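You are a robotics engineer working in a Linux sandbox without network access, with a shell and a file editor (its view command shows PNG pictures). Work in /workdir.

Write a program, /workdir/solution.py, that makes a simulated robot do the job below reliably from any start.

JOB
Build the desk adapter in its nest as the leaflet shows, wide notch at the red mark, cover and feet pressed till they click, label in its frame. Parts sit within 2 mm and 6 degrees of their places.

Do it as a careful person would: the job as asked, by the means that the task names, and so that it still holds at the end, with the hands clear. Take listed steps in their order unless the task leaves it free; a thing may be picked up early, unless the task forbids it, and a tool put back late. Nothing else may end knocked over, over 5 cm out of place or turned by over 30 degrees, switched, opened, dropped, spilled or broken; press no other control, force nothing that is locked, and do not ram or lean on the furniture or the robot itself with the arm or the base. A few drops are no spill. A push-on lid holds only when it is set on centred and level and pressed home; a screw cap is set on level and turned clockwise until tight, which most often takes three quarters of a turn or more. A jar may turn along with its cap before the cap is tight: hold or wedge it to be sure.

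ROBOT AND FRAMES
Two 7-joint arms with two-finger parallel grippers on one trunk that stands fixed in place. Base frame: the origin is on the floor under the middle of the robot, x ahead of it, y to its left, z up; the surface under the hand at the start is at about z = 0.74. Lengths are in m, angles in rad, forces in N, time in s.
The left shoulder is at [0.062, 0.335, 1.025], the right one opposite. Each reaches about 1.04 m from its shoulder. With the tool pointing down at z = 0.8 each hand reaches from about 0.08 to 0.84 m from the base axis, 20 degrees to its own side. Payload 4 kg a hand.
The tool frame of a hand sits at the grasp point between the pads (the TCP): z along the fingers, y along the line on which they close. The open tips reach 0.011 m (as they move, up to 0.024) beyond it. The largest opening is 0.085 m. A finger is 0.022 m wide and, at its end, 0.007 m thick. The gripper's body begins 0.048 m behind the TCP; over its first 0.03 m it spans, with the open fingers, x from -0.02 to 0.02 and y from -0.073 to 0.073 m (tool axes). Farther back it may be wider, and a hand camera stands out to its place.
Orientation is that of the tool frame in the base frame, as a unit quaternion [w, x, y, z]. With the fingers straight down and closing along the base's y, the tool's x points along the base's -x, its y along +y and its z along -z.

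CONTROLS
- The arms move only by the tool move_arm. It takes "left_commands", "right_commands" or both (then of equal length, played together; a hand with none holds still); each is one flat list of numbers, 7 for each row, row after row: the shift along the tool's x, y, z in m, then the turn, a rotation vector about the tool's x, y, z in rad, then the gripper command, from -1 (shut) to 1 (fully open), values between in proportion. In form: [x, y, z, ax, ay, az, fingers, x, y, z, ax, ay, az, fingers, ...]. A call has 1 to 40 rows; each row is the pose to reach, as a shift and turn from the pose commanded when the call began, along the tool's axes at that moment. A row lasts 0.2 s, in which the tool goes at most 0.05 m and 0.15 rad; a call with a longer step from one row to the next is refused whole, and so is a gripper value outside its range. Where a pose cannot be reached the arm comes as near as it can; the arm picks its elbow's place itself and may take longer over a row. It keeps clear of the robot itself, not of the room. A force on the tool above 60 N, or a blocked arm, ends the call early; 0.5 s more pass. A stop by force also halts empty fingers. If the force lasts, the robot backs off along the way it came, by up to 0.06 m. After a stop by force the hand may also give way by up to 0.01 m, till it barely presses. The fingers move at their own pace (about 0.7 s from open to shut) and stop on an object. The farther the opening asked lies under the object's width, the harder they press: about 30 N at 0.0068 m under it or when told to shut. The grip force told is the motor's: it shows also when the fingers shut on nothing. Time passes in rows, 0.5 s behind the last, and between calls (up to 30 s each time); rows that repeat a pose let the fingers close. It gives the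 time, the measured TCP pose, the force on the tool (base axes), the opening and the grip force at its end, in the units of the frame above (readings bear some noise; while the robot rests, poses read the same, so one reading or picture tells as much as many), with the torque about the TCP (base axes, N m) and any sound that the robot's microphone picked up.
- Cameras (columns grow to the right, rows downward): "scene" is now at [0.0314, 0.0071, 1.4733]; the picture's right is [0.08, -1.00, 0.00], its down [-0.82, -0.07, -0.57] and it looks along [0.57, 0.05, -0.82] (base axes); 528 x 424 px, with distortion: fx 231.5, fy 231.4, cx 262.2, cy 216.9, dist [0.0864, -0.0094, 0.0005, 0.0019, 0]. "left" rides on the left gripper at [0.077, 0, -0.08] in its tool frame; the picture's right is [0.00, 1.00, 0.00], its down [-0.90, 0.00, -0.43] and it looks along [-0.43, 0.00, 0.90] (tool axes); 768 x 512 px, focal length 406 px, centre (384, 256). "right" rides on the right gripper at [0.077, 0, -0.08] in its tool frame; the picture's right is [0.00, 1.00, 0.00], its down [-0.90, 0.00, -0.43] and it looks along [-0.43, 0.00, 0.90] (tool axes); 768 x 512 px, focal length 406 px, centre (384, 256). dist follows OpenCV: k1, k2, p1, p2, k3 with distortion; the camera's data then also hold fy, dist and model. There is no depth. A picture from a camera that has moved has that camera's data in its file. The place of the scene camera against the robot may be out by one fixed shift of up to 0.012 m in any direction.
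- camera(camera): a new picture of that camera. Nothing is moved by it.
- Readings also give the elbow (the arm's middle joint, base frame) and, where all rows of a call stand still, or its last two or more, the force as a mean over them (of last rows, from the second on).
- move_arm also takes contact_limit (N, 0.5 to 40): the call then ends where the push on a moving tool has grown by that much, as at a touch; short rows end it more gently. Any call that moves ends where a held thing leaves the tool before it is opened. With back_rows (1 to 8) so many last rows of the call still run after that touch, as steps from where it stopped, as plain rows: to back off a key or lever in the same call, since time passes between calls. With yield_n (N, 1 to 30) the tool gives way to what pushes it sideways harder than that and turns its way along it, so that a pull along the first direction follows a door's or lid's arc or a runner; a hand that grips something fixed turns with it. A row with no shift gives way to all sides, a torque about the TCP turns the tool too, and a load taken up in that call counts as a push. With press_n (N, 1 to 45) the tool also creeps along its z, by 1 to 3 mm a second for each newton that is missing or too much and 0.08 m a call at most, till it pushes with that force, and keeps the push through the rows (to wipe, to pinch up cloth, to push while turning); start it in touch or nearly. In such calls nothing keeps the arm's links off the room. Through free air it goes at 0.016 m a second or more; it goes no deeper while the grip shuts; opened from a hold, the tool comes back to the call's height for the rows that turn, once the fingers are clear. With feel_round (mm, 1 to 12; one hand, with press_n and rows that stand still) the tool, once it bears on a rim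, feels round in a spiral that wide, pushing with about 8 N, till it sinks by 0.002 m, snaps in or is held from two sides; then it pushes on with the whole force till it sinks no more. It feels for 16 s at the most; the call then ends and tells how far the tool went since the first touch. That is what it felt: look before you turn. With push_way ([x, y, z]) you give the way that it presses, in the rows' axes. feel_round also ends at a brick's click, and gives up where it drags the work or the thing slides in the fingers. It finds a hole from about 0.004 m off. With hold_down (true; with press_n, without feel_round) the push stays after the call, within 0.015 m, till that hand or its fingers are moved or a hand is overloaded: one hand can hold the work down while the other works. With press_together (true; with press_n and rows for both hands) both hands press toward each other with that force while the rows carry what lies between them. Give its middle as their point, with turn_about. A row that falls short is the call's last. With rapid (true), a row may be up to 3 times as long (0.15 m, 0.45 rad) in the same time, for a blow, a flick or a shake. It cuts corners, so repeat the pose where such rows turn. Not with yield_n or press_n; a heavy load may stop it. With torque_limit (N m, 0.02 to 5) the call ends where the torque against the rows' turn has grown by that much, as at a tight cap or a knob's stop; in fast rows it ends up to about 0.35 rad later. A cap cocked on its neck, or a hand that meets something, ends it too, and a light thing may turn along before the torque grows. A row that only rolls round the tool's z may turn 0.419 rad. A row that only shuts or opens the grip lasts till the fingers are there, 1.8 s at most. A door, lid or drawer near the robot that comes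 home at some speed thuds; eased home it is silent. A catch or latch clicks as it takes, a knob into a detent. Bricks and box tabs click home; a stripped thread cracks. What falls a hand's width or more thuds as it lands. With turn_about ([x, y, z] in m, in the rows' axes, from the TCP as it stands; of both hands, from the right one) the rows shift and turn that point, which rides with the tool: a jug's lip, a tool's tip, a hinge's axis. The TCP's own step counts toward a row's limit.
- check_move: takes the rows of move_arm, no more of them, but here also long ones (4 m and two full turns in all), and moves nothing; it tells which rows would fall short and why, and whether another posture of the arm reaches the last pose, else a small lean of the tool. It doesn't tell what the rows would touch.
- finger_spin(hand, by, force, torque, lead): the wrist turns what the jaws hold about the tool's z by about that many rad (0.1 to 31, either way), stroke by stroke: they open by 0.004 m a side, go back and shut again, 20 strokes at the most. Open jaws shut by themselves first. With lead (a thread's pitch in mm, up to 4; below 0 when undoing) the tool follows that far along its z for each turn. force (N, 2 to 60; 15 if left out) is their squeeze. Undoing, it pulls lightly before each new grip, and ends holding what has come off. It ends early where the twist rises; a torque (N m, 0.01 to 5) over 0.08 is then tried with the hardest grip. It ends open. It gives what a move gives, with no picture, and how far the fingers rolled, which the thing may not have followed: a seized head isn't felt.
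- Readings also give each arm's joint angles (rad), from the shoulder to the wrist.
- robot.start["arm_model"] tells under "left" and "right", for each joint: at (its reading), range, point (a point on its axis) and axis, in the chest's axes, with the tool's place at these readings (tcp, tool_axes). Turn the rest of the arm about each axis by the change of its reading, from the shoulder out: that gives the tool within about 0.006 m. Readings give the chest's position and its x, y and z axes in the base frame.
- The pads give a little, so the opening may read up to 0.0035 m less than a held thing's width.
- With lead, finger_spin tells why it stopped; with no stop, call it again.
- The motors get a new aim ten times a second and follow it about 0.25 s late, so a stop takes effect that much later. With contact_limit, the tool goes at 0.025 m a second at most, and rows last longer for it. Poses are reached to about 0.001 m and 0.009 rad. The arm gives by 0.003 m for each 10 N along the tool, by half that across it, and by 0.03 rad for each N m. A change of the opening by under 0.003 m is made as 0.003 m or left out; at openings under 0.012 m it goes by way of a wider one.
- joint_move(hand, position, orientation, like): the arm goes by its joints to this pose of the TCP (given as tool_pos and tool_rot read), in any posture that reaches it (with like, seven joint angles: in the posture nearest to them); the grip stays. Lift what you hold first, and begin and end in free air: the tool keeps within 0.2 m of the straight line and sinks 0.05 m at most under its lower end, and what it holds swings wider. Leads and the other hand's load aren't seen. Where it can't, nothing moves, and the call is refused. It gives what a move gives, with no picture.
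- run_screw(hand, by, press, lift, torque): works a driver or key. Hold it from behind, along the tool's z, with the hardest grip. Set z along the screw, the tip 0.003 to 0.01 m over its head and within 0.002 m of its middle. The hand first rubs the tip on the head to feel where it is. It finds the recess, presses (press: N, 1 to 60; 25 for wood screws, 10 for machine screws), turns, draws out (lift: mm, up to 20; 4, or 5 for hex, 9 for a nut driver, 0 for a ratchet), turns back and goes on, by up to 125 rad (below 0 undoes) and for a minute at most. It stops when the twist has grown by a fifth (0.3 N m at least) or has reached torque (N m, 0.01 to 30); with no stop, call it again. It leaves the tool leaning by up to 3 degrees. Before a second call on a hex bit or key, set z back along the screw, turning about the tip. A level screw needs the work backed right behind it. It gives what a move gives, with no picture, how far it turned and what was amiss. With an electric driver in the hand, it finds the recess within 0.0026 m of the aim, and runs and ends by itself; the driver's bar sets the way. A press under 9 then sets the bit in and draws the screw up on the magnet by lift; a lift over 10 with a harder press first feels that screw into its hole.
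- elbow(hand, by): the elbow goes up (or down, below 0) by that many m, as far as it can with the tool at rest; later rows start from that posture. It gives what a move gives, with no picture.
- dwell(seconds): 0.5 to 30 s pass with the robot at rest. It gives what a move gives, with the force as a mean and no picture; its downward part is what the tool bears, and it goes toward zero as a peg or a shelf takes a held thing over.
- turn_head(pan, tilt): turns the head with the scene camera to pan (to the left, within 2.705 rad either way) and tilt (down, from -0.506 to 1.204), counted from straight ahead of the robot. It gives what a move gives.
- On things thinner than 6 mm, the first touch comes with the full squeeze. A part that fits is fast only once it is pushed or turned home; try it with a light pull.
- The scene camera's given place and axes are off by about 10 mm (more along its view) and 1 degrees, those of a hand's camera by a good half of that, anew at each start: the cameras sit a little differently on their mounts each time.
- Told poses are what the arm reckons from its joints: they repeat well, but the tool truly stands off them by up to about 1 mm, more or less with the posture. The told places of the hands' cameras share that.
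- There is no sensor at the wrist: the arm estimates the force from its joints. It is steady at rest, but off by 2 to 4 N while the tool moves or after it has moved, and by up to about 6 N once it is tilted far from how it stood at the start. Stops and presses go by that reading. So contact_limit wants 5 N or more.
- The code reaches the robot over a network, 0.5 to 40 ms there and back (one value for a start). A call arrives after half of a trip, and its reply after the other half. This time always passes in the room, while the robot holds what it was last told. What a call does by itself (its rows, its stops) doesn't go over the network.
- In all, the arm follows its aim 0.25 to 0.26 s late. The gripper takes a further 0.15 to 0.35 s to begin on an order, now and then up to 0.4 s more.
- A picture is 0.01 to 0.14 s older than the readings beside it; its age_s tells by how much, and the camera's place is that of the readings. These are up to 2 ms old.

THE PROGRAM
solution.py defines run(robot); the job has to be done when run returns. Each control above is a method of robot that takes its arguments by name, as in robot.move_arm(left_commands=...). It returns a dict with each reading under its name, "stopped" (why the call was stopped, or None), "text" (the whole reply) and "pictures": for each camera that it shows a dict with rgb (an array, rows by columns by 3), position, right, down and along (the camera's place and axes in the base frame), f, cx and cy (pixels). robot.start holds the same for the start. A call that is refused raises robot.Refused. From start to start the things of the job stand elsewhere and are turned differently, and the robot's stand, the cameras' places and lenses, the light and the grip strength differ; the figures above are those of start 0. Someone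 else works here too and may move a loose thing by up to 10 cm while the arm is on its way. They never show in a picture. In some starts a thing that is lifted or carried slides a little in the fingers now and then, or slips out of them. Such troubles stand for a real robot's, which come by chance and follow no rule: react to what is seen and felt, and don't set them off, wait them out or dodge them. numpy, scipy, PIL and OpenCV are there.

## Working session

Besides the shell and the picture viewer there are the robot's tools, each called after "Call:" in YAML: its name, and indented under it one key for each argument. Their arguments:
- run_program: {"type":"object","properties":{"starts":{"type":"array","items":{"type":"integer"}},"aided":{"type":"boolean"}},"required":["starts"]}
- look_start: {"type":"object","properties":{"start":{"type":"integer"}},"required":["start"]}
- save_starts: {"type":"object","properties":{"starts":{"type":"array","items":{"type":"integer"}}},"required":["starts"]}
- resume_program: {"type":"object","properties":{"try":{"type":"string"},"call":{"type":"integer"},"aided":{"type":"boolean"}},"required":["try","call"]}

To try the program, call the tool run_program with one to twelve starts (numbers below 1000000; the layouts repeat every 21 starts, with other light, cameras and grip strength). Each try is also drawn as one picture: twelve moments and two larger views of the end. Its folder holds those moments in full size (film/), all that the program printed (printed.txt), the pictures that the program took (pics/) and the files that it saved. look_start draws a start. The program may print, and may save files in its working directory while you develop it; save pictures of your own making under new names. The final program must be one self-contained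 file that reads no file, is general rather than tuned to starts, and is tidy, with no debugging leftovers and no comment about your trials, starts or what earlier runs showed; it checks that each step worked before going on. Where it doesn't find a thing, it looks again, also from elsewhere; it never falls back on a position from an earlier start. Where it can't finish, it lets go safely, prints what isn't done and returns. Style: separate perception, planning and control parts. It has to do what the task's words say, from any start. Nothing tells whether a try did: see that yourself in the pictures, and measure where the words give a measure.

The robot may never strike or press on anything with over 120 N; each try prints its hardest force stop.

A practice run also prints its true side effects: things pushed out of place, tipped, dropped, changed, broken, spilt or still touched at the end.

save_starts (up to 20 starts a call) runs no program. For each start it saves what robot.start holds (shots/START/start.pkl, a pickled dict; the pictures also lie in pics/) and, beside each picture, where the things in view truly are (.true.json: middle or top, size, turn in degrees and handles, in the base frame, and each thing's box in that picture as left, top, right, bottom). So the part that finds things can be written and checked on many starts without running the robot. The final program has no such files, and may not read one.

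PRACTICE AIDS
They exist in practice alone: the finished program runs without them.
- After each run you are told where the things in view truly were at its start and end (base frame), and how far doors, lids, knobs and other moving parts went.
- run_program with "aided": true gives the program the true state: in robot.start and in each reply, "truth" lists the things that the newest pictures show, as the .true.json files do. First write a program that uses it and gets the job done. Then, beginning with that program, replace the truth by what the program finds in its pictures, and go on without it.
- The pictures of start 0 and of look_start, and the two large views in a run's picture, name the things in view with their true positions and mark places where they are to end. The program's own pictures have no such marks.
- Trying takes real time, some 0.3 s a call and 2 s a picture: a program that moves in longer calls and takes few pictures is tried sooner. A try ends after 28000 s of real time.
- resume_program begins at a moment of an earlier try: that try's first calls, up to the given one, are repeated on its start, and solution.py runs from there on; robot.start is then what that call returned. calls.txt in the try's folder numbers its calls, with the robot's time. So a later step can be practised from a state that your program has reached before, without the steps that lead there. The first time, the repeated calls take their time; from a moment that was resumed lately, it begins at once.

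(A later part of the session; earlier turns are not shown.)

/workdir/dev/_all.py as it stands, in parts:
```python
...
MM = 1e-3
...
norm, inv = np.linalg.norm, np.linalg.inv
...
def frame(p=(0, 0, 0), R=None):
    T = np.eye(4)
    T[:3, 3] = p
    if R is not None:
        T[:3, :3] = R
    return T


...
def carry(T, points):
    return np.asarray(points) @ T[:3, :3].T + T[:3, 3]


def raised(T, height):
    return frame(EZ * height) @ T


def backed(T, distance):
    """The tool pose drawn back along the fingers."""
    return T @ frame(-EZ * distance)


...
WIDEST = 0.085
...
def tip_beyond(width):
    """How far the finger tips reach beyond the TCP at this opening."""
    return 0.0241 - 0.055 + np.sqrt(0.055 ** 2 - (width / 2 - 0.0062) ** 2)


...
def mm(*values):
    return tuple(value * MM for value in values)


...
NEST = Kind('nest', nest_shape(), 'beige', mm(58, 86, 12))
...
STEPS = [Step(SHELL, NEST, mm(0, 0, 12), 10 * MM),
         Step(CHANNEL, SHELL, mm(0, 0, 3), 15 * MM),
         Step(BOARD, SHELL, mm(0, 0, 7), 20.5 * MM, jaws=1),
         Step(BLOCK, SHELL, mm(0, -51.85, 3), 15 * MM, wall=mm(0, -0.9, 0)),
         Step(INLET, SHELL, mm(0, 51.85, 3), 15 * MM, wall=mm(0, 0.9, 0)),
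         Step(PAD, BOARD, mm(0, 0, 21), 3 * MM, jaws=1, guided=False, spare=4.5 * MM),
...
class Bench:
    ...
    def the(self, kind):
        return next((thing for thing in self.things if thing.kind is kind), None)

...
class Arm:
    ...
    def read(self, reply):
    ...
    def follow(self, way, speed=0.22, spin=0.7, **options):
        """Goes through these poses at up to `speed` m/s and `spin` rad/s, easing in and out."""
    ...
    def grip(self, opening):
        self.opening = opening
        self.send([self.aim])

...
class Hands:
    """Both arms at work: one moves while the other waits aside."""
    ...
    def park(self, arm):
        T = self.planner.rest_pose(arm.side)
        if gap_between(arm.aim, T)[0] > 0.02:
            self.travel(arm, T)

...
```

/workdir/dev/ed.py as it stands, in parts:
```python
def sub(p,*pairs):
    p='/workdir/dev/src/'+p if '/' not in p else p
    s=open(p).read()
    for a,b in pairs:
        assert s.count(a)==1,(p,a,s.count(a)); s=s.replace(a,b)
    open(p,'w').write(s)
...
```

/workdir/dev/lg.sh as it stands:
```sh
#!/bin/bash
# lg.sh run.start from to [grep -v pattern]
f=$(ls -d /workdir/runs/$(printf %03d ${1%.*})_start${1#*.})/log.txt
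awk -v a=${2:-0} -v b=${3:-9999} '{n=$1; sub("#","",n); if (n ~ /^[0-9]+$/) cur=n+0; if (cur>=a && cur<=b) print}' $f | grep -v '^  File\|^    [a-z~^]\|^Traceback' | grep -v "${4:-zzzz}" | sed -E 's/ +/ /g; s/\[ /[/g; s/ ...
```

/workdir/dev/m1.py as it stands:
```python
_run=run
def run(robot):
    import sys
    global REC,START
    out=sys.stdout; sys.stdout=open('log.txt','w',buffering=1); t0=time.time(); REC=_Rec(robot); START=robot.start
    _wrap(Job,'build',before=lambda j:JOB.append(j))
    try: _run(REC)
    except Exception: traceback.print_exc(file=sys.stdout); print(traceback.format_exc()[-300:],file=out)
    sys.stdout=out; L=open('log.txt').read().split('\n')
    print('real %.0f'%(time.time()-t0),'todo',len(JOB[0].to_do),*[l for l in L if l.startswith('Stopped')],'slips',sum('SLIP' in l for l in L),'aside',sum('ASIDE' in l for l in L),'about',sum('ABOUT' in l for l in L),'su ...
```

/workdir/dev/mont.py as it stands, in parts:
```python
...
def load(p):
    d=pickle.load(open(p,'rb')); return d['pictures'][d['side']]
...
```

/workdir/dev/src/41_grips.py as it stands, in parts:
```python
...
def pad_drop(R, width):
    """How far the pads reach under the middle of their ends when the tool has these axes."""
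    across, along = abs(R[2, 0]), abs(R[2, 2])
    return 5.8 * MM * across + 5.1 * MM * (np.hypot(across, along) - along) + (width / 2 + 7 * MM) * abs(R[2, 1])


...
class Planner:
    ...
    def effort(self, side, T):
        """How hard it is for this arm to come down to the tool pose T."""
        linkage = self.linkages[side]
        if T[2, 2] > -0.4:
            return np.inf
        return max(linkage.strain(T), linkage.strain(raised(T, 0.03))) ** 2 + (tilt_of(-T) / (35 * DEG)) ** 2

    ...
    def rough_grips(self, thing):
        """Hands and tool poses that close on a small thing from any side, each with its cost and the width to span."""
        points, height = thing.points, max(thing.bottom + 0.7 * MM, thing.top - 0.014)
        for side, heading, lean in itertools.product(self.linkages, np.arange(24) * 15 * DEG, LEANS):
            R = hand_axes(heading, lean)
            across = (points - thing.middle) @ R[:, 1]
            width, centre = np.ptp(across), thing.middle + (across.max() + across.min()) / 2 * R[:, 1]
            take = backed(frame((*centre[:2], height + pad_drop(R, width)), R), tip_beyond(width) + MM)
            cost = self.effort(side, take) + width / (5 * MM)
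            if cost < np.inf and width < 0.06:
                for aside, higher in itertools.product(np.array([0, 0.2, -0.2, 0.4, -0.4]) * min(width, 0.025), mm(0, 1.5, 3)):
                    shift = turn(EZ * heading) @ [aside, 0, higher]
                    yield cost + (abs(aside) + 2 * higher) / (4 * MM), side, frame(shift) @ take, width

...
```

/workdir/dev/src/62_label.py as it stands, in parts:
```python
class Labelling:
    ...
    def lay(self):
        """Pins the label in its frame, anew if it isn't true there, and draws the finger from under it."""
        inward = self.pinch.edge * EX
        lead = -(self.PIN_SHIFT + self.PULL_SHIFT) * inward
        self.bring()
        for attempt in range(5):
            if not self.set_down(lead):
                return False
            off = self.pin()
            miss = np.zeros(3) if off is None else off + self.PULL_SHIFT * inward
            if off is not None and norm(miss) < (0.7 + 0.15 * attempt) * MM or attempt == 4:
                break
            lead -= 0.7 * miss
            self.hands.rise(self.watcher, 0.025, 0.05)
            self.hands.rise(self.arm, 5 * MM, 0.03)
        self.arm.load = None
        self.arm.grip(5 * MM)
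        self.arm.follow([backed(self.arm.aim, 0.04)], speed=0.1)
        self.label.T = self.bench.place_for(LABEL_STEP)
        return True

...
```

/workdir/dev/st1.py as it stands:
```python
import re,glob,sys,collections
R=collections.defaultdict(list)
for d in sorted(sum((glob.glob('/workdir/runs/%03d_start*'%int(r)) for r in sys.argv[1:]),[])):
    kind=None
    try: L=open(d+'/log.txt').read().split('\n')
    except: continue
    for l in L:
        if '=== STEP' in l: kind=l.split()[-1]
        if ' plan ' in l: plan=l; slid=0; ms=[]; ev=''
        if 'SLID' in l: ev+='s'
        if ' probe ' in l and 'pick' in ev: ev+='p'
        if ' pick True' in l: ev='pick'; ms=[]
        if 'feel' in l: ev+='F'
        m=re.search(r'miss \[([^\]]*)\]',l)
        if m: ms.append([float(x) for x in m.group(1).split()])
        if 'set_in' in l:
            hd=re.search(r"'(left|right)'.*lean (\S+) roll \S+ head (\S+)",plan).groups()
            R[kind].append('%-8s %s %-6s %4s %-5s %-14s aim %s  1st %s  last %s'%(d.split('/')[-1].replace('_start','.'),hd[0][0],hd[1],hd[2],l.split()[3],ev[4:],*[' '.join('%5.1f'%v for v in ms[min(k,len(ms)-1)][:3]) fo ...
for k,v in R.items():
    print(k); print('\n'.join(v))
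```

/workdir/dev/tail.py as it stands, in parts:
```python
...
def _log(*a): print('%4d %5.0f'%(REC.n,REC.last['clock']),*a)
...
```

Call:
run_program:
  starts: [1,3,17,5,6,8]

```text
start 1: the program ran to its end; ended at 749 s after 458 calls; force stops 0; side effects: none; picture: runs/026_start1/film.png
truly, at the start (base frame, m): lower shell middle [0.464, 0.012, 0.749], turned 86.0 degrees; shield channel middle [0.727, -0.187, 0.752], turned 100.0 degrees; finished circuit board middle [0.611, -0.233, 0.75], turned -53.0 degrees; grey inlet middle [0.537, -0.097, 0.752], turned 100.0 degrees; orange output block middle [0.459, -0.258, 0.752], turned 58.0 degrees; blue thermal pad middle [0.747, 0.137, 0.759], turned -87.0 degrees; copper shield can middle [0.759, -0.288, 0.752], turned -133.0 degrees; rating label middle [0.536, 0.276, 0.816], turned -91.0 degrees; desk adapter cover middle [0.613, 0.127, 0.75], turned 93.0 degrees; rubber foot middle [0.688, 0.057, 0.746], turned 3.0 degrees; rubber foot middle [0.793, -0.025, 0.746], turned 115.0 degrees; rubber foot middle [0.77, -0.07, 0.746], turned 180.0 degrees; rubber foot middle [0.781, 0.028, 0.746], turned 50.0 degrees; label feeder middle [0.591, 0.275, 0.777], turned -91.0 degrees
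truly, at the end (base frame, m): lower shell middle [0.661, -0.014, 0.761], turned -90.0 degrees; rating label middle [0.661, -0.013, 0.791], turned -91.0 degrees; desk adapter cover middle [0.661, -0.014, 0.78], turned -90.0 degrees; rubber foot middle [0.611, 0.005, 0.793], turned 28.0 degrees; rubber foot middle [0.71, -0.033, 0.793], turned 73.0 degrees; rubber foot middle [0.709, 0.005, 0.793], turned -177.0 degrees; rubber foot middle [0.612, -0.033, 0.793], turned 56.0 degrees; mains inlet middle [0.582, 0.408, 0.758], turned -90.0 degrees; blue film capacitor middle [0.582, 0.498, 0.757], turned -90.0 degrees; label feeder middle [0.591, 0.275, 0.777], turned -91.0 degrees; brown capacitor middle [0.646, 0.421, 0.764], turned -90.0 degrees; pink parts holder middle [0.65, 0.453, 0.745], turned -90.0 degrees; yellow transformer middle [0.712, 0.415, 0.762], turned -90.0 degrees; heat sink middle [0.712, 0.495, 0.762], turned -90.0 degrees
real 1288 todo 0 slips 0 aside 0 about 0 surveys 1

start 3: the program ran to its end; ended at 818 s after 483 calls; force stops 0; side effects: none; picture: runs/026_start3/film.png
truly, at the start (base frame, m): lower shell middle [0.794, -0.209, 0.749], turned -165.0 degrees; shield channel middle [0.785, 0.043, 0.752], turned -93.0 degrees; finished circuit board middle [0.494, -0.148, 0.75], turned -49.0 degrees; grey inlet middle [0.56, -0.244, 0.752], turned -147.0 degrees; orange output block middle [0.795, -0.063, 0.752], turned -53.0 degrees; blue thermal pad middle [0.664, 0.248, 0.759], turned -97.0 degrees; copper shield can middle [0.474, 0.045, 0.752], turned -161.0 degrees; rating label middle [0.47, 0.345, 0.816], turned -80.0 degrees; desk adapter cover middle [0.488, 0.196, 0.75], turned 174.0 degrees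; rubber foot middle [0.528, 0.029, 0.746], turned 110.0 degrees; rubber foot middle [0.589, 0.007, 0.746], turned -43.0 degrees; rubber foot middle [0.563, 0.114, 0.746], turned 119.0 degrees; label feeder middle [0.524, 0.355, 0.777], turned -80.0 degrees; small parts holder middle [0.669, 0.293, 0.749], turned -97.0 degrees; mains inlet middle [0.582, 0.508, 0.758], turned -90.0 degrees
truly, at the end (base frame, m): lower shell middle [0.661, 0.085, 0.761], turned -90.0 degrees; grey inlet middle [0.714, 0.084, 0.767], turned -90.0 degrees; rating label middle [0.661, 0.084, 0.791], turned -91.0 degrees; desk adapter cover middle [0.661, 0.085, 0.78], turned -90.0 degrees; rubber foot middle [0.612, 0.104, 0.793], turned 15.0 degrees; rubber foot middle [0.71, 0.104, 0.793], turned -14.0 degrees; rubber foot middle [0.612, 0.066, 0.793], turned 145.0 degrees; rubber foot middle [0.71, 0.066, 0.793], turned 31.0 degrees; label feeder middle [0.524, 0.355, 0.777], turned -80.0 degrees; mains inlet middle [0.582, 0.508, 0.758], turned -90.0 degrees; brown capacitor middle [0.646, 0.521, 0.764], turned -90.0 degrees; pink parts holder middle [0.65, 0.553, 0.745], turned -90.0 degrees; yellow transformer middle [0.712, 0.515, 0.762], turned -90.0 degrees; small parts holder middle [0.669, 0.293, 0.749], turned -97.0 degrees; heat sink middle [0.712, 0.595, 0.762], turned -90.0 degrees
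solution.py:239: RuntimeWarning: invalid value encountered in sqrt
  return 0.0241 - 0.055 + np.sqrt(0.055 ** 2 - (width / 2 - 0.0062) ** 2)
real 1310 todo 0 slips 1 aside 0 about 3 surveys 2

start 17: the program ran to its end; ended at 751 s after 434 calls; force stops 0; side effects: none; picture: runs/026_start17/film.png
truly, at the start (base frame, m): lower shell middle [0.463, -0.072, 0.749], turned 37.0 degrees; shield channel middle [0.649, -0.122, 0.752], turned -15.0 degrees; finished circuit board middle [0.433, -0.247, 0.75], turned 96.0 degrees; grey inlet middle [0.768, -0.293, 0.752], turned 139.0 degrees; orange output block middle [0.69, -0.216, 0.752], turned -26.0 degrees; blue thermal pad middle [0.726, 0.151, 0.759], turned -85.0 degrees; copper shield can middle [0.796, -0.064, 0.752], turned 14.0 degrees; rating label middle [0.469, 0.315, 0.816], turned -103.0 degrees; desk adapter cover middle [0.459, 0.086, 0.75], turned 105.0 degrees; rubber foot middle [0.748, 0.309, 0.746], turned -90.0 degrees; rubber foot middle [0.731, -0.111, 0.746], turned 175.0 degrees; rubber foot middle [0.737, -0.045, 0.746], turned 13.0 degrees; rubber foot middle [0.603, 0.167, 0.746], turned 121.0 degrees; label feeder middle [0.523, 0.303, 0.777], turned -103.0 degrees; small parts holder middle [0.722, 0.196, 0.749], turned -85.0 degrees
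truly, at the end (base frame, m): lower shell middle [0.661, 0.034, 0.761], turned -90.0 degrees; grey inlet middle [0.715, 0.034, 0.767], turned -90.0 degrees; rating label middle [0.661, 0.035, 0.791], turned -90.0 degrees; desk adapter cover middle [0.661, 0.034, 0.78], turned -90.0 degrees; rubber foot middle [0.71, 0.054, 0.793], turned -64.0 degrees; rubber foot middle [0.71, 0.016, 0.793], turned 149.0 degrees; rubber foot middle [0.612, 0.053, 0.793], turned 142.0 degrees; rubber foot middle [0.612, 0.015, 0.793], turned 28.0 degrees; label feeder middle [0.523, 0.303, 0.777], turned -103.0 degrees; mains inlet middle [0.582, 0.458, 0.758], turned -90.0 degrees; blue film capacitor middle [0.582, 0.548, 0.757], turned -90.0 degrees; brown capacitor middle [0.646, 0.471, 0.764], turned -90.0 degrees; pink parts holder middle [0.65, 0.503, 0.745], turned -90.0 degrees; yellow transformer middle [0.712, 0.465, 0.762], turned -90.0 degrees; heat sink middle [0.712, 0.545, 0.762], turned -90.0 degrees
real 1190 todo 0 slips 1 aside 1 about 2 surveys 1

start 5: the program ran to its end; ended at 536 s after 332 calls; force stops 0; side effects: none; picture: runs/026_start5/film.png
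truly, at the start (base frame, m): lower shell middle [0.415, 0.04, 0.749], turned 109.0 degrees; shield channel middle [0.626, -0.104, 0.752], turned 146.0 degrees; finished circuit board middle [0.711, -0.009, 0.75], turned -105.0 degrees; grey inlet middle [0.473, -0.092, 0.752], turned -81.0 degrees; orange output block middle [0.461, -0.047, 0.752], turned 14.0 degrees; blue thermal pad middle [0.702, 0.234, 0.759], turned -86.0 degrees; copper shield can middle [0.741, 0.123, 0.752], turned -178.0 degrees; rating label middle [0.485, 0.432, 0.816], turned -105.0 degrees; desk adapter cover middle [0.529, 0.275, 0.75], turned -86.0 degrees; rubber foot middle [0.385, 0.219, 0.746], turned -58.0 degrees; rubber foot middle [0.635, 0.289, 0.746], turned -50.0 degrees; rubber foot middle [0.433, 0.242, 0.746], turned -67.0 degrees; rubber foot middle [0.766, 0.363, 0.746], turned -57.0 degrees; label feeder middle [0.538, 0.419, 0.777], turned -105.0 degrees; mains inlet middle [0.532, 0.558, 0.758], turned -90.0 degrees; brown capacitor middle [0.596, 0.571, 0.764], turned -90.0 degrees
truly, at the end (base frame, m): lower shell middle [0.611, 0.135, 0.761], turned -90.0 degrees; grey inlet middle [0.664, 0.135, 0.767], turned -89.0 degrees; rating label middle [0.611, 0.135, 0.791], turned -89.0 degrees; desk adapter cover middle [0.611, 0.135, 0.78], turned -90.0 degrees; rubber foot middle [0.562, 0.154, 0.793], turned -151.0 degrees; rubber foot middle [0.66, 0.154, 0.793], turned -55.0 degrees; rubber foot middle [0.659, 0.116, 0.793], turned -162.0 degrees; rubber foot middle [0.561, 0.116, 0.793], turned -145.0 degrees; label feeder middle [0.538, 0.419, 0.777], turned -105.0 degrees; mains inlet middle [0.532, 0.558, 0.758], turned -90.0 degrees; pink parts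 holder middle [0.6, 0.603, 0.745], turned -90.0 degrees; yellow transformer middle [0.662, 0.565, 0.762], turned -90.0 degrees; small parts holder middle [0.699, 0.279, 0.749], turned -86.0 degrees
real 897 todo 0 slips 0 aside 0 about 0 surveys 1

start 6: the program ran to its end; ended at 604 s after 365 calls; force stops 0; side effects: none; picture: runs/026_start6/film.png
truly, at the start (base frame, m): lower shell middle [0.537, -0.354, 0.749], turned 95.0 degrees; shield channel middle [0.782, -0.295, 0.752], turned 85.0 degrees; finished circuit board middle [0.467, -0.022, 0.75], turned -173.0 degrees; grey inlet middle [0.472, -0.165, 0.752], turned 55.0 degrees; orange output block middle [0.645, -0.229, 0.752], turned -92.0 degrees; blue thermal pad middle [0.683, 0.11, 0.759], turned -94.0 degrees; copper shield can middle [0.733, -0.178, 0.752], turned 117.0 degrees; rating label middle [0.479, 0.245, 0.816], turned -58.0 degrees; desk adapter cover middle [0.555, 0.112, 0.75], turned -84.0 degrees; rubber foot middle [0.384, -0.005, 0.746], turned 132.0 degrees; rubber foot middle [0.719, 0.269, 0.746], turned -118.0 degrees; rubber foot middle [0.738, -0.011, 0.746], turned 13.0 degrees; rubber foot middle [0.756, 0.199, 0.746], turned -159.0 degrees; label feeder middle [0.525, 0.275, 0.777], turned -58.0 degrees; small parts holder middle [0.686, 0.155, 0.749], turned -94.0 degrees; mains inlet middle [0.532, 0.408, 0.758], turned -90.0 degrees
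truly, at the end (base frame, m): lower shell middle [0.611, -0.016, 0.761], turned -90.0 degrees; grey inlet middle [0.664, -0.015, 0.767], turned -90.0 degrees; rating label middle [0.612, -0.015, 0.791], turned -90.0 degrees; desk adapter cover middle [0.611, -0.016, 0.78], turned -90.0 degrees; rubber foot middle [0.66, -0.035, 0.793], turned 41.0 degrees; rubber foot middle [0.66, 0.003, 0.793], turned 151.0 degrees; rubber foot middle [0.562, -0.035, 0.793], turned 126.0 degrees; rubber foot middle [0.562, 0.003, 0.793], turned 42.0 degrees; mains inlet middle [0.532, 0.408, 0.758], turned -90.0 degrees; blue film capacitor middle [0.532, 0.498, 0.757], turned -90.0 degrees; label feeder middle [0.525, 0.275, 0.777], turned -58.0 degrees; brown capacitor middle [0.596, 0.421, 0.764], turned -90.0 degrees; pink parts holder middle [0.6, 0.453, 0.745], turned -90.0 degrees; yellow transformer middle [0.662, 0.415, 0.762], turned -90.0 degrees; heat sink middle [0.662, 0.495, 0.762], turned -90.0 degrees
real 1039 todo 0 slips 0 aside 0 about 1 surveys 1

start 8: the program ran to its end; ended at 780 s after 461 calls; force stops 0; side effects: none; picture: runs/026_start8/film.png
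truly, at the start (base frame, m): lower shell middle [0.49, 0.012, 0.749], turned 92.0 degrees; shield channel middle [0.722, -0.005, 0.752], turned -66.0 degrees; finished circuit board middle [0.513, -0.166, 0.75], turned 162.0 degrees; grey inlet middle [0.606, 0.027, 0.752], turned -2.0 degrees; orange output block middle [0.627, -0.12, 0.752], turned 59.0 degrees; blue thermal pad middle [0.675, 0.254, 0.759], turned -83.0 degrees; copper shield can middle [0.789, -0.119, 0.752], turned 130.0 degrees; rating label middle [0.491, 0.365, 0.816], turned -85.0 degrees; desk adapter cover middle [0.401, 0.147, 0.75], turned 14.0 degrees; rubber foot middle [0.548, 0.238, 0.746], turned 148.0 degrees; label feeder middle [0.546, 0.369, 0.777], turned -85.0 degrees; small parts holder middle [0.67, 0.299, 0.749], turned -83.0 degrees; mains inlet middle [0.532, 0.558, 0.758], turned -90.0 degrees; brown capacitor middle [0.596, 0.571, 0.764], turned -90.0 degrees; green capacitor middle [0.532, 0.603, 0.76], turned -90.0 degrees; yellow transformer middle [0.662, 0.565, 0.762], turned -90.0 degrees
truly, at the end (base frame, m): lower shell middle [0.611, 0.134, 0.761], turned -90.0 degrees; grey inlet middle [0.664, 0.134, 0.767], turned -90.0 degrees; rating label middle [0.61, 0.135, 0.791], turned -94.0 degrees; desk adapter cover middle [0.611, 0.134, 0.78], turned -91.0 degrees; rubber foot middle [0.66, 0.153, 0.793], turned -158.0 degrees; rubber foot middle [0.659, 0.115, 0.793], turned 64.0 degrees; rubber foot middle [0.562, 0.154, 0.793], turned 173.0 degrees; rubber foot middle [0.561, 0.116, 0.793], turned 35.0 degrees; label feeder middle [0.545, 0.369, 0.777], turned -85.0 degrees; mains inlet middle [0.532, 0.558, 0.758], turned -90.0 degrees; brown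 capacitor middle [0.596, 0.571, 0.764], turned -90.0 degrees; blue film capacitor middle [0.532, 0.648, 0.757], turned -90.0 degrees; pink parts holder middle [0.6, 0.603, 0.745], turned -90.0 degrees; yellow transformer middle [0.662, 0.565, 0.762], turned -90.0 degrees; heat sink middle [0.662, 0.645, 0.762], turned -90.0 degrees; small parts holder middle [0.67, 0.299, 0.749], turned -83.0 degrees
real 1342 todo 0 slips 2 aside 1 about 6 surveys 2
```

```bash
cd /workdir/dev; python st1.py 26 | awk '!/True  s?p  / || /^[a-z]/' | cut -c1-120; for s in 1 3 17 5 6 8; do echo "-- $s"; W=130 ./lg.sh 26.$s 0 9999 | awk '/LABEL/{f=1} f' | grep "L \|inspect"; done
```

```text
shell
channel
026.1    r -0/0      0 True  spspF          aim   0.3  -0.7  21.8  1st  -0.1   1.2   3.2  last   0.2  -1.1  -1.5
026.17   r 8/8      -0 False ppFF           aim  -0.4   0.1  21.6  1st  -0.5   0.9   3.6  last  -0.1   0.6   2.2
026.5    r -8/-8   180 True  ppF            aim  -0.1  -0.3  21.8  1st   0.3  -0.7  13.6  last   0.1  -0.8  -0.7
026.6    r 8/8      -0 True  ppF            aim   0.5   0.2  21.2  1st   0.1  -0.3   2.9  last   0.0  -1.2  -1.6
026.8    l -8/-8     0 True  psF            aim  -0.0  -0.6  21.9  1st   0.0   1.0   1.8  last   0.4  -0.9  -0.7
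board
026.17   l 0/0      90 True  ps             aim   0.7  -0.3  28.1  1st  -0.2   0.4   0.4  last  -0.2   0.4   0.4
026.3    l 0/-0    -90 True  ps             aim  -0.3   0.3  27.1  1st   0.1   0.3   0.1  last   0.1   0.3   0.1
026.5    r -15/-15  -90 True  pps            aim   0.4  -0.5  27.7  1st  -0.1   0.2  16.9  last  -0.1   0.6   0.1
026.6    l -0/-0   -90 True  ps             aim   0.4  -0.3  28.7  1st   0.5   0.5   0.3  last   0.5   0.5   0.3
026.8    l 0/-0     90 True  pp             aim   0.2  -0.8  28.1  1st   1.1  -0.2  20.2  last  -0.4   0.1   0.0
block
026.5    l -0/0      0 True  ps             aim  -0.2   0.3  22.0  1st  -0.2  -0.2  -0.5  last  -0.2  -0.2  -0.5
inlet
026.1    r -8/-8  -180 True  ps             aim  -0.1  -0.4  22.4  1st  -0.3   1.1  -0.9  last  -0.3   1.1  -0.9
pad
026.1    l 8/8     -90 True  ps             aim  -0.5   0.1  11.0  1st   0.4   0.1   1.4  last   0.4   0.1   1.4
can
cover
026.1    l -8/-8  -180 True  psp            aim  -0.9  -0.1  21.9  1st   0.7  -0.0   7.1  last   0.4   0.4   1.1
026.5    l -0/-0    -0 True  ppF            aim  -0.4   0.6  22.6  1st  -0.2   0.6   9.1  last   1.1  -0.4   0.1
026.8    l 0/-0      0 True  psFs           aim   0.0  -0.9  21.9  1st  -0.1  -0.5   4.4  last  -0.6  -0.7   0.0
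foot
026.3    l 0/0       0 True  ps             aim   0.3  -0.3   9.8  1st   0.3   0.6   0.8  last   0.4   1.1   0.5
026.8    l -0/0     -1 False ps             aim   0.4   0.6   9.9  1st   0.2   0.7   0.7  last   0.6   1.6   2.3
026.8    l 8/8      -1 True  ps             aim   0.3   0.8  10.3  1st   0.1   0.1   0.2  last   0.4   0.7  -0.5
-- 1
 369 619 L take True [495.7 275.9 824.9] [0.2 -0.3 -0.0 0.2 -0.0 -0.3]
 378 634 L down True lead [-0.8 -0. -0.] at [-0.4 0.0 1.6 0.1 0.1 0.1]
 382 640 L pin [-0.9 0.7 -0.] F [-2.3 2.7 20.]
 391 648 L down True lead [-0.5 -0.5 -0.] at [-0.8 -1.0 1.2 0.1 0.2 -0.0]
 395 654 L pin [-0.0 -0.7 -0.] F [-1.8 1.5 20.3]
 404 663 L down True lead [-0.9 -0.0 -0.] at [-0.2 -0.0 1.2 -0.0 0.0 0.0]
 408 670 L pin [-0.3 1.6 -0.] F [-2.8 3.2 20.1]
 417 678 L down True lead [-1.0 -1.2 -0.] at [-1.2 -0.9 1.2 0.2 0.2 0.0]
 421 684 L pin [-1.5 -2.4 -0.] F [-3.5 1. 19.9]
 430 692 L down True lead [-0.4 0.4 -0.] at [-0.5 0.4 1.2 0.4 -0.0 0.3]
 434 698 L pin [-0.8 0.5 -0.] F [-2.1 0.3 19.3]
 457 745 inspect True [-0.7 0.6 -0.0 0.0 -0. -1.7] m0.9 free [-0.7 -0.7 -0.1 0.3 1.0 -1.6] m0.9 tint 0.97/25
-- 3
 446 747 L take True [431.6 339.3 826.5] [0.1 -0.2 -0.0 0.1 -0.0 0.2]
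 455 762 L down True lead [-0.8 -0. -0.] at [-0.4 0.2 0.0 -0.0 0.0 0.4]
 459 767 L pin [-0.1 0.3 -0.] F [-5. 3. 20.1]
 482 815 inspect True [0.5 1.2 -0.1 0.0 -0. -1.0] m0.9 free [-0.5 4.0 5.4 0.8 -0.7 -0.4] m0.8 tint 0.84/25
-- 17
 397 680 L take True [430.0 323.0 826.3] [-0.1 0.5 -0. -0.0 -0.0 -0.3]
 406 695 L down True lead [-0.8 -0. -0.] at [-0.7 0. -0.2 -0.0 0.3 -0.1]
 410 701 L pin [-0.8 0.4 0.] F [-6.1 2.8 19.9]
 433 748 inspect True [-0.5 0.9 0.0 0.0 -0. -0.7] m0.9 free [-0.0 3.1 5.7 -0.1 0.0 -0.5] m0.9 tint 1.00/25
-- 5
 295 467 L take True [445.5 442.9 825.8] [-0.5 -0.0 -0.0 -0.0 -0. 0.5]
 304 481 L down True lead [-0.8 -0. -0.] at [-1.1 -0.3 0.4 0.1 0.0 0.5]
 308 487 L pin [-1.0 -0.1 -0.] F [-3.5 2. 19.]
 331 533 inspect True [-0.6 1.1 -0.0 0.0 -0.0 1.3] m0.9 free [-0.1 5.5 6.9 -0.1 -1.0 1.2] m0.8 tint 0.97/25
-- 6
 315 517 L take True [445.4 223.9 824.9] [0.3 -0.3 -0. 0.0 -0.0 -0.0]
 324 531 L down True lead [-0.8 -0. -0.] at [-0.5 0.1 0.6 0.1 0.1 0.3]
 328 537 L pin [-1. 0.9 -0.] F [-2.9 0. 20.1]
 337 546 L down True lead [-0.5 -0.6 -0.] at [-0.9 0.1 0.5 0.3 0.1 -0.2]
 341 552 L pin [-0.3 0.3 -0.] F [-3.4 0.7 18.7]
 364 600 inspect True [-0.1 1.5 -0.0 0.0 -0. 0.1] m0.9 free [0.4 3.0 3.8 -0.6 1.0 -0.1] m0.8 tint 0.74/25
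-- 8
 411 696 L take True [449.6 360.8 824.6] [-0.0 -0.2 -0.0 0.2 -0.0 0.2]
 420 710 L down True lead [-0.8 -0. -0.] at [-0.7 0.2 -0.0 0.1 0.1 -0.0]
 424 716 L pin [-0.6 0.8 -0.] F [-5.9 1.4 20.8]
 433 725 L down True lead [-0.7 -0.5 -0.] at [-0.8 -0.2 -0.5 -0.1 0.2 0.]
 437 731 L pin [-0.6 -0.1 -0.] F [-6.3 1.8 20.3]
 460 776 inspect True [-0.4 -0.2 0. 0.0 -0.0 -2.9] m0.9 free [-0.0 5.6 6.7 0.1 -3.0 -0.1] m0.7 tint 1.00/25
```

```bash
cd /workdir/dev; for s in 3 17 8; do echo "-- $s"; W=120 ./lg.sh 26.$s 0 9999 | grep -A7 "SLIP" | grep -v "TANGLED\|probe\|held\|miss"; done; for s in 1 3 17 5 6 8; do W=120 ./lg.sh 26.$s 0 9999 | grep "False\|None" | grep -v "probe\|click False" | sed "s/^/$s:/"; done
```

```text
-- 3
 33 87 SLIP shell [714.9 -221.8 756.9] y-171 t0 s0.8 m0.11
 36 91 ABOUT True shell [714.5 -222.0 740.6] y-171 t0 s0.9 m0.11
 41 99 close True shell [714.0 -221.7 739.5] y-171 t0 s0.8 m0.11
 41 99 plan ('right', 'final', 'lean 8/8 roll -0 head -0 open 16')
 49 112 pick True w 58.1 shell [713.5 -222.4 754.9] y-171 t0 s0.8 m0.11
-- 17
 213 361 SLIP can [755.1 -35.7 787.7] y37 t3 s0.8 m0.21
 216 364 ABOUT True can [784.2 -57.1 739.7] y21 t0 s0.9 m0.17
 221 379 close True can [783.8 -56.6 739.8] y21 t0 s0.9 m0.20
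 221 379 plan ('right', 'final', 'lean 15/15 roll 0 head 90 open 16')
 228 392 pick True w 34.7 can [783.5 -57.4 754.6] y20 t0 s0.9 m0.20
-- 8
 48 112 SLIP channel [621.2 119.7 785.8] y-88 t0 s0.7 m1.00
 52 121 ABOUT True channel [681.3 46.7 738.6] y103 t0 s0.6 m1.00
 64 145 ABOUT True channel [680.3 52.8 746.2] y102 t15 s0.7 m1.00
 64 145 close False channel [682.1 48.4 740.1] y102 t0 s0.5 m1.00
 70 160 close True channel [679.5 51.9 746.6] y103 t15 s0.7 m1.00
 70 160 plan ('left', 'ROUGH', 'lean 0/0 roll -0 head 15 open 7')
 77 171 pick False w 8.0 channel [679.5 52.3 746.2] y103 t15 s0.7 m1.00
--
 166 314 SLIP inlet [605.9 24.4 755.0] y-2 t1 s0.7 m0.15
 169 318 ABOUT True inlet [605.6 25. 764.2] y39 t180 s0.9 m0.04
 173 339 close True inlet [605.5 24.7 739.8] y-2 t0 s0.8 m0.11
 173 339 plan ('left', 'final', 'lean -0/0 roll -0 head -0 open 16')
 180 350 pick True w 24.0 inlet [604.9 23.8 754.9] y-3 t0 s0.8 m0.11
1: 265 428 pick False w 12.1 foot [781.7 27.7 740.2] y-114 t0 s0.8 m0.07
1: 445 727 PRESS False
1: 450 735 PRESS False
1: 455 743 PRESS False
3: 24 74 ABOUT False shell [715.2 -222.5 739.6] y-171 t0 s0.8 m0.12
3: 79 153 inspect False [0.5 1.6 1.9 3.6 0.0 0.] m0.9 free [0.5 1.6 1.9 3.7 0.0 0.0] m0.9 tint 0.63/43
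3: 81 155 inspect False [0.5 1.6 2.3 3.6 -0.2 -0.1] m0.8 free [0.5 1.6 2.3 3.5 -0.2 -0.1] m0.8 tint 0.62/29
3: 83 160 inspect False [0.4 1.7 2.3 3.3 0.0 0.1] m0.8 free [0.4 1.7 2.3 3.3 0.0 0.1] m0.8 tint 0.93/29
3: 138 245 pick False w 15.0 block [796. -62.0 739.6] y-53 t0 s0.8 m0.30
3: 142 250 ABOUT False block [823.8 -106.3 739.8] y-67 t0 s0.7 m0.14
3: 142 250 close False block [801.2 -61.7 739.6] y147 t0 s0.0 m0.00
3: 347 553 pick False w 11.9 foot [459.4 -4.2 752.1] y96 t180 s0.8 m0.08
3: 360 590 pick False w 11.9 foot [454.2 -6.0 752.2] y-154 t180 s0.8 m0.08
3: 470 797 PRESS False
3: 475 805 PRESS False
3: 480 813 PRESS False
17: 23 68 pick False w 57.0 shell [463.6 -72.4 740.1] y37 t0 s0.8 m0.11
17: 27 71 ABOUT False shell [392.7 -28.1 739.9] y37 t0 s0.8 m0.10
17: 27 71 close False shell [459.5 -79.7 739.9] y-141 t0 s0.1 m0.01
17: 101 194 inspect False [-0.1 -0.1 0.1 0. -0. 0.] m0.8 free [-0.1 -0.2 0.1 0.0 0.0 0.0] m0.8 tint 0.22/43
17: 421 730 PRESS False
17: 426 738 PRESS False
17: 431 746 PRESS False
5: 319 515 PRESS False
5: 324 523 PRESS False
5: 329 531 PRESS False
6: 67 136 pick False w 47.3 board [466.0 -21.3 740.5] y-173 t0 s0.8 m0.29
6: 71 140 ABOUT False board [431.1 -90.7 739.7] y-174 t0 s0.8 m0.29
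6: 142 251 pick False w 34.4 pad [683.0 110.4 757.2] y86 t0 s0.8 m1.00
6: 352 582 PRESS False
6: 357 590 PRESS False
6: 362 598 PRESS False
8: 64 145 close False channel [682.1 48.4 740.1] y102 t0 s0.5 m1.00
8: 77 171 pick False w 8.0 channel [679.5 52.3 746.2] y103 t15 s0.7 m1.00
8: 81 176 close False channel [680.6 41.8 740.0] y108 t0 s0.3 m1.00
8: 356 608 ABOUT False foot [426.1 358.9 740.0] y1 t0 s0.7 m1.00
8: 356 608 close False foot [483.4 376.0 746.4] y-16 t90 s0.0 m0.00
8: 362 614 ABOUT False 
8: 362 614 close False foot [429.0 354.6 746.4] y-17 t90 s0.0 m0.04
8: 448 758 PRESS False
8: 453 766 PRESS False
8: 458 775 PRESS False
```

```bash
cd /workdir/dev; W=140 ./lg.sh 26.8 30 100 TANGLED; echo; W=140 ./lg.sh 26.8 318 380 TANGLED; echo;  W=140 ./lg.sh 26.6 136 146 TANGLED; echo; W=140 ./lg.sh 26.3 335 375 TANGLED; python - <<'E'
import re,glob,collections,numpy as np
Z=collections.defaultdict(list)
for f in glob.glob('/workdir/runs/02[56]*/log.txt')+glob.glob('/workdir/runs/017*/log.txt'):
    for m in re.finditer(r'close True (\w+) \[([^\]]*)\] y\S+ t0 ',open(f).read()):
        z=float(m.group(2).split()[2])-740
        if abs(z)<3 or m.group(1)=='pad': Z[m.group(1)].append(z)
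for k,v in Z.items(): print(k,len(v),'%.2f %.2f'%(np.median(v),np.std(v)))
E
```

```text
 31 86 miss [-0.2 -0.0 16.9 -0.0 0.1 0.0] lag [0.8 0.8 0.7] k0.8 base [0. 0. 0.]
 32 89 probe True F [-1. -0.9 3.5] end [-0.4 -1.2 0.8]
 33 89 miss [0.1 0.3 -0.2 0.1 0.1 0.0] lag [0.7 1.1 -1.2] k0.8 base [0. 0. -0.]
 35 92 set_in True click False
 37 93 inspect True [0.0 0.3 -0.0 0.0 -0.0 0.0] m0.8 free [0.0 0.3 -0.0 0.0 -0.0 0.0] m0.8 tint 0.98/32
 37 93 === STEP 1 shield channel
 39 96 close True channel [721.2 -5.8 739.6] y113 t0 s0.7 m1.00
 39 96 plan ('right', 'final', 'lean 8/8 roll -0 head 0 open 16')
 44 107 probe True F [-1.7 0.5 -2.9] end [-0.1 1.0 0.0]
 46 108 held m0.7 [-0.0 0.0 -0.5 -0.1 0.2 0.] marks 94
 47 110 pick True w 50.8 channel [722.0 -6.0 755.9] y-67 t0 s0.7 m1.00
 #48 {}  the held thing left the tool
 48 112 SLIP channel [621.2 119.7 785.8] y-88 t0 s0.7 m1.00
 52 121 ABOUT True channel [681.3 46.7 738.6] y103 t0 s0.6 m1.00
 64 145 ABOUT True channel [680.3 52.8 746.2] y102 t15 s0.7 m1.00
 64 145 close False channel [682.1 48.4 740.1] y102 t0 s0.5 m1.00
 70 160 close True channel [679.5 51.9 746.6] y103 t15 s0.7 m1.00
 70 160 plan ('left', 'ROUGH', 'lean 0/0 roll -0 head 15 open 7')
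 74 166 probe True F [0.1 -1. 1.1] end [-1.2 -0.7 -2.0]
 77 171 pick False w 8.0 channel [679.5 52.3 746.2] y103 t15 s0.7 m1.00
 81 176 ABOUT True channel [685.8 24.7 739.0] y105 t0 s0.8 m1.00
 81 176 close False channel [680.6 41.8 740.0] y108 t0 s0.3 m1.00
 86 185 close True channel [686.5 25.7 739.2] y105 t0 s0.8 m1.00
 86 185 plan ('left', 'final', 'lean -8/-8 roll 0 head 0 open 16')
 90 190 probe True F [-0.8 0.4 0.7] end [-0.7 -0.2 -1.7]
 93 193 held m0.7 [-0.5 0.0 0.1 -0.1 -0.1 -0.1] marks 66
 94 195 pick True w 51.2 channel [687.0 25.0 754.9] y105 t0 s0.8 m1.00
 96 200 miss [0.3 -0.6 28.4 -0.1 0.3 -0.2] lag [0.3 0.5 1.5] k0.8 base [0.0 0.4 0.0]
 98 202 miss [-0.0 -0.5 21.9 0.0 -0.2 0.2] lag [0.9 0.4 1.5] k0.9 base [0.0 0.4 0.0]
 99 205 probe True F [-1.3 -1.6 4.8] end [-0.4 -0.4 1.5]
 100 205 SLID m0.7 [-0.1 -0.0 -0.6 0.1 2.9 -0.] marks 30
 100 205 miss [0.0 0.9 1.8 3.3 -0.0 0.2] lag [0.4 0.4 -1.5] k0.3 base [0.0 0.9 -0.0]

 318 559 probe True F [-1. 0.4 4.8] end [0.3 0.1 0.8]
 319 559 miss [-0.0 0.1 0.3 -0.1 0.1 0.] lag [-0.3 -0.4 -1.2] k0.8 base [0.4 -0.2 -0.7]
 #320 {'press_n': 25} heard: snap
 322 565 set_in True click True
 324 566 inspect True [0.0 1.0 0.3 0.0 -0.0 -0.] m0.8 free [0.1 1.6 0.8 0.9 -0.6 0.2] m0.8 tint 0.98/16
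 324 566 === STEP 10 rubber foot
 326 568 close True foot [744.5 128.7 739.9] y-2 t0 s0.8 m0.10
 326 568 plan ('left', 'final', 'lean 8/8 roll 0 head -1 open 16')
 330 576 probe True F [-0.2 -0.3 1.3] end [-0.1 0.2 0.2]
 332 577 held m0.7 [-0.2 -0.0 0.2 -0.0 0.1 -0.] marks 76
 333 578 pick True w 12.4 foot [744.5 129.5 755.1] y-136 t0 s0.8 m0.10
 335 581 miss [-0.5 -0.1 18.5 -0.4 0.4 -0.] lag [0.3 -0.3 -0.2] k0.8 base [0.0 -0.6 -0.8]
 337 582 miss [0.3 0.7 10.2 0.1 -0.5 -0.] lag [-0.1 -0.3 -0.5] k0.8 base [0.0 -0.6 -0.8]
 338 585 probe True F [-0.5 0.1 4.8] end [-0.2 0.2 2.6]
 339 585 miss [0.1 0.1 0.2 0.1 0. 0.] lag [0.0 -0.1 -2.3] k0.7 base [0.0 -0.6 -0.7]
 341 587 SLID m0.6 [-0.2 0.0 -0.9 -0.0 0.5 -0.] marks 71
 341 587 miss [0.3 0.7 -0.4 1.1 -0.2 0.] lag [-0.0 0.0 0.0] k0.0 base [0.4 0.3 -0.7]
 343 591 set_in True click False
 345 592 inspect True [-0.0 0.7 1.3 -0.0 0.0 0.] m0.7 free [-0.0 1.4 3.0 -0.6 0.5 -0.6] m0.8 tint 1.00/16
 #348 {'contact_limit': 6}  touch
 348 597 probe False F [-0.3 0.2 1.6] end [0.2 0.8 4.7]
 #349 {'press_n': 35} heard: snap
 350 601 PRESS True
 352 603 inspect True [0.0 1.0 0.8 -0.0 0. 0.] m0.8 free [0.0 1.5 1.6 -0.4 0.1 0.6] m0.8 tint 1.00/16
 352 603 === STEP 11 rubber foot
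 356 608 ABOUT False foot [426.1 358.9 740.0] y1 t0 s0.7 m1.00
 356 608 close False foot [483.4 376.0 746.4] y-16 t90 s0.0 m0.00
 362 614 ABOUT False 
 362 614 close False foot [429.0 354.6 746.4] y-17 t90 s0.0 m0.04
 375 633 survey nest [609.8 134.5 740.2] y-90 t0 s0.8 m0.22; feeder [549.2 368.6 738.3] y-85 t0 s0.8 m0.13; foot [736.5 172.9 739.9] y-0 t0 
 378 640 close True foot [736.7 172.9 740.1] y0 t0 s0.8 m0.11
 378 640 plan ('left', 'final', 'lean 8/8 roll 0 head -136 open 16')

 139 247 probe True F [-0.5 -1.1 0.1] end [-1.4 -0.6 -0.6]
 142 251 pick False w 34.4 pad [683.0 110.4 757.2] y86 t0 s0.8 m1.00
 144 253 close True pad [683.3 110.5 757.4] y86 t0 s0.9 m1.00
 144 253 plan ('left', 'final', 'lean -0/-0 roll -0 head -90 open 16')

 340 532 close True foot [459.1 -5.2 752.0] y-13 t180 s0.8 m0.08
 340 532 plan ('left', 'relay', 'lean 50/-40 roll 0 head 45 open 16')
 344 548 probe True F [1.8 -0.1 2.7] end [-0.5 0.4 -0.5]
 #345 {}  the held thing left the tool
 347 553 pick False w 11.9 foot [459.4 -4.2 752.1] y96 t180 s0.8 m0.08
 349 560 UNFOLD True left [-0.363, 0.141, 0.003, 1.881, -0.005, 1.121, 0.3]
 353 569 close True foot [454.6 -7.2 752.2] y-119 t180 s0.8 m0.08
 353 569 plan ('left', 'relay', 'lean 50/-40 roll -0 head 45 open 16')
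 357 585 probe True F [1.8 0.9 3.6] end [-1.7 0.5 -2.2]
 #358 {}  the held thing left the tool
 360 590 pick False w 11.9 foot [454.2 -6.0 752.2] y-154 t180 s0.8 m0.08
 364 597 close True foot [459.5 -9.3 752.1] y-132 t180 s0.8 m0.10
 364 597 plan ('left', 'relay', 'lean 50/-40 roll -0 head 45 open 16')
 368 614 probe True F [0.9 1.3 2.6] end [-0.1 -1.2 0.6]
 370 615 held m0.6 [-0.4 -0.0 0.2 0.0 0.0 0.0] marks 55
 371 616 pick True w 11.9 foot [459.5 -8.2 767.3] y-89 t180 s0.8 m0.10
shell 24 0.16 0.27
channel 23 -0.14 0.39
board 21 0.43 0.29
block 17 -0.23 0.19
inlet 19 -0.11 0.22
pad 37 17.59 7.22
can 15 0.24 0.50
cover 16 -0.61 0.43
foot 51 0.07 0.10
feeder 9 -1.30 0.26
```

```bash
cd /workdir/dev; python - <<'E'
from ed import *
sub('41_grips.py',("points, height = thing.points, max(thing.bottom + 0.7 * MM, thing.top - 0.014)","points, height = thing.points, thing.bottom + 0.7 * MM\n        heights = [higher for higher in mm(0, 1.5, 3, 7, 12) if higher < max(4 * MM, (thing.top - height) / 2)]"),
("            take = backed(frame((*centre[:2], height + pad_drop(R, width)), R), tip_beyond(width) + MM)\n            cost = self.effort(side, take) + width / (5 * MM)\n            if cost < np.inf and width < 0.06:",
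 "            if width > 0.06:\n                continue\n            take = backed(frame((*centre[:2], height + pad_drop(R, width)), R), tip_beyond(width) + MM)\n            cost = self.effort(side, take) + width / (5 * MM)\n            if cost < np.inf:"),
("min(width, 0.025), mm(0, 1.5, 3)):","min(width, 0.025), heights):"),("(abs(aside) + 2 * higher)","(abs(aside) + higher)"))
sub('62_label.py',("for attempt in range(5):","for attempt in range(8):"),("(0.7 + 0.15 * attempt) * MM or attempt == 4","(0.8 + 0.08 * attempt) * MM or attempt == 7"),("lead -= 0.7 * miss","lead -= 0.5 * miss"))
E
cat > drop.py <<'E'
# dev: lets parts go on their way, to practise recovery
_rng=[None]; _dropped=set()
_si=Hands.set_in
def _set_in(h,arm,step,goal):
    if _rng[0] is None: _rng[0]=np.random.default_rng(int(abs(START['left_tool_pos'][0]*1e4+START['right_tool_pos'][1]*1e8))+SEED)
    i=STEPS.index(step); r=_rng[0]
    if i not in _dropped:
        _dropped.add(i); p,f=r.random(),r.random()**0.7
        if p<PDROP[i]:
            h.park(next(a for a in h.arms.values() if a is not arm))
            way=h.planner.way(arm,raised(goal@inv(arm.load.pose),step.entry+0.015),arm.load); k=max(1,int(f*len(way)+0.5))
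            arm.follow(way[:k]); _log('INJECT f=%.2f'%f,'in nest',(carry(inv(h.bench.the(NEST).T),arm.load.thing.T[:3,3])*1e3).round())
            arm.grip(min(WIDEST,arm.width+8*MM))
    return _si(h,arm,step,goal)
Hands.set_in=_set_in
SEED=0; PDROP=[.4]*8+[.35]*4
E
python build.py tail.py hooks.py drop.py m1.py
```

```text
2464 lines
```

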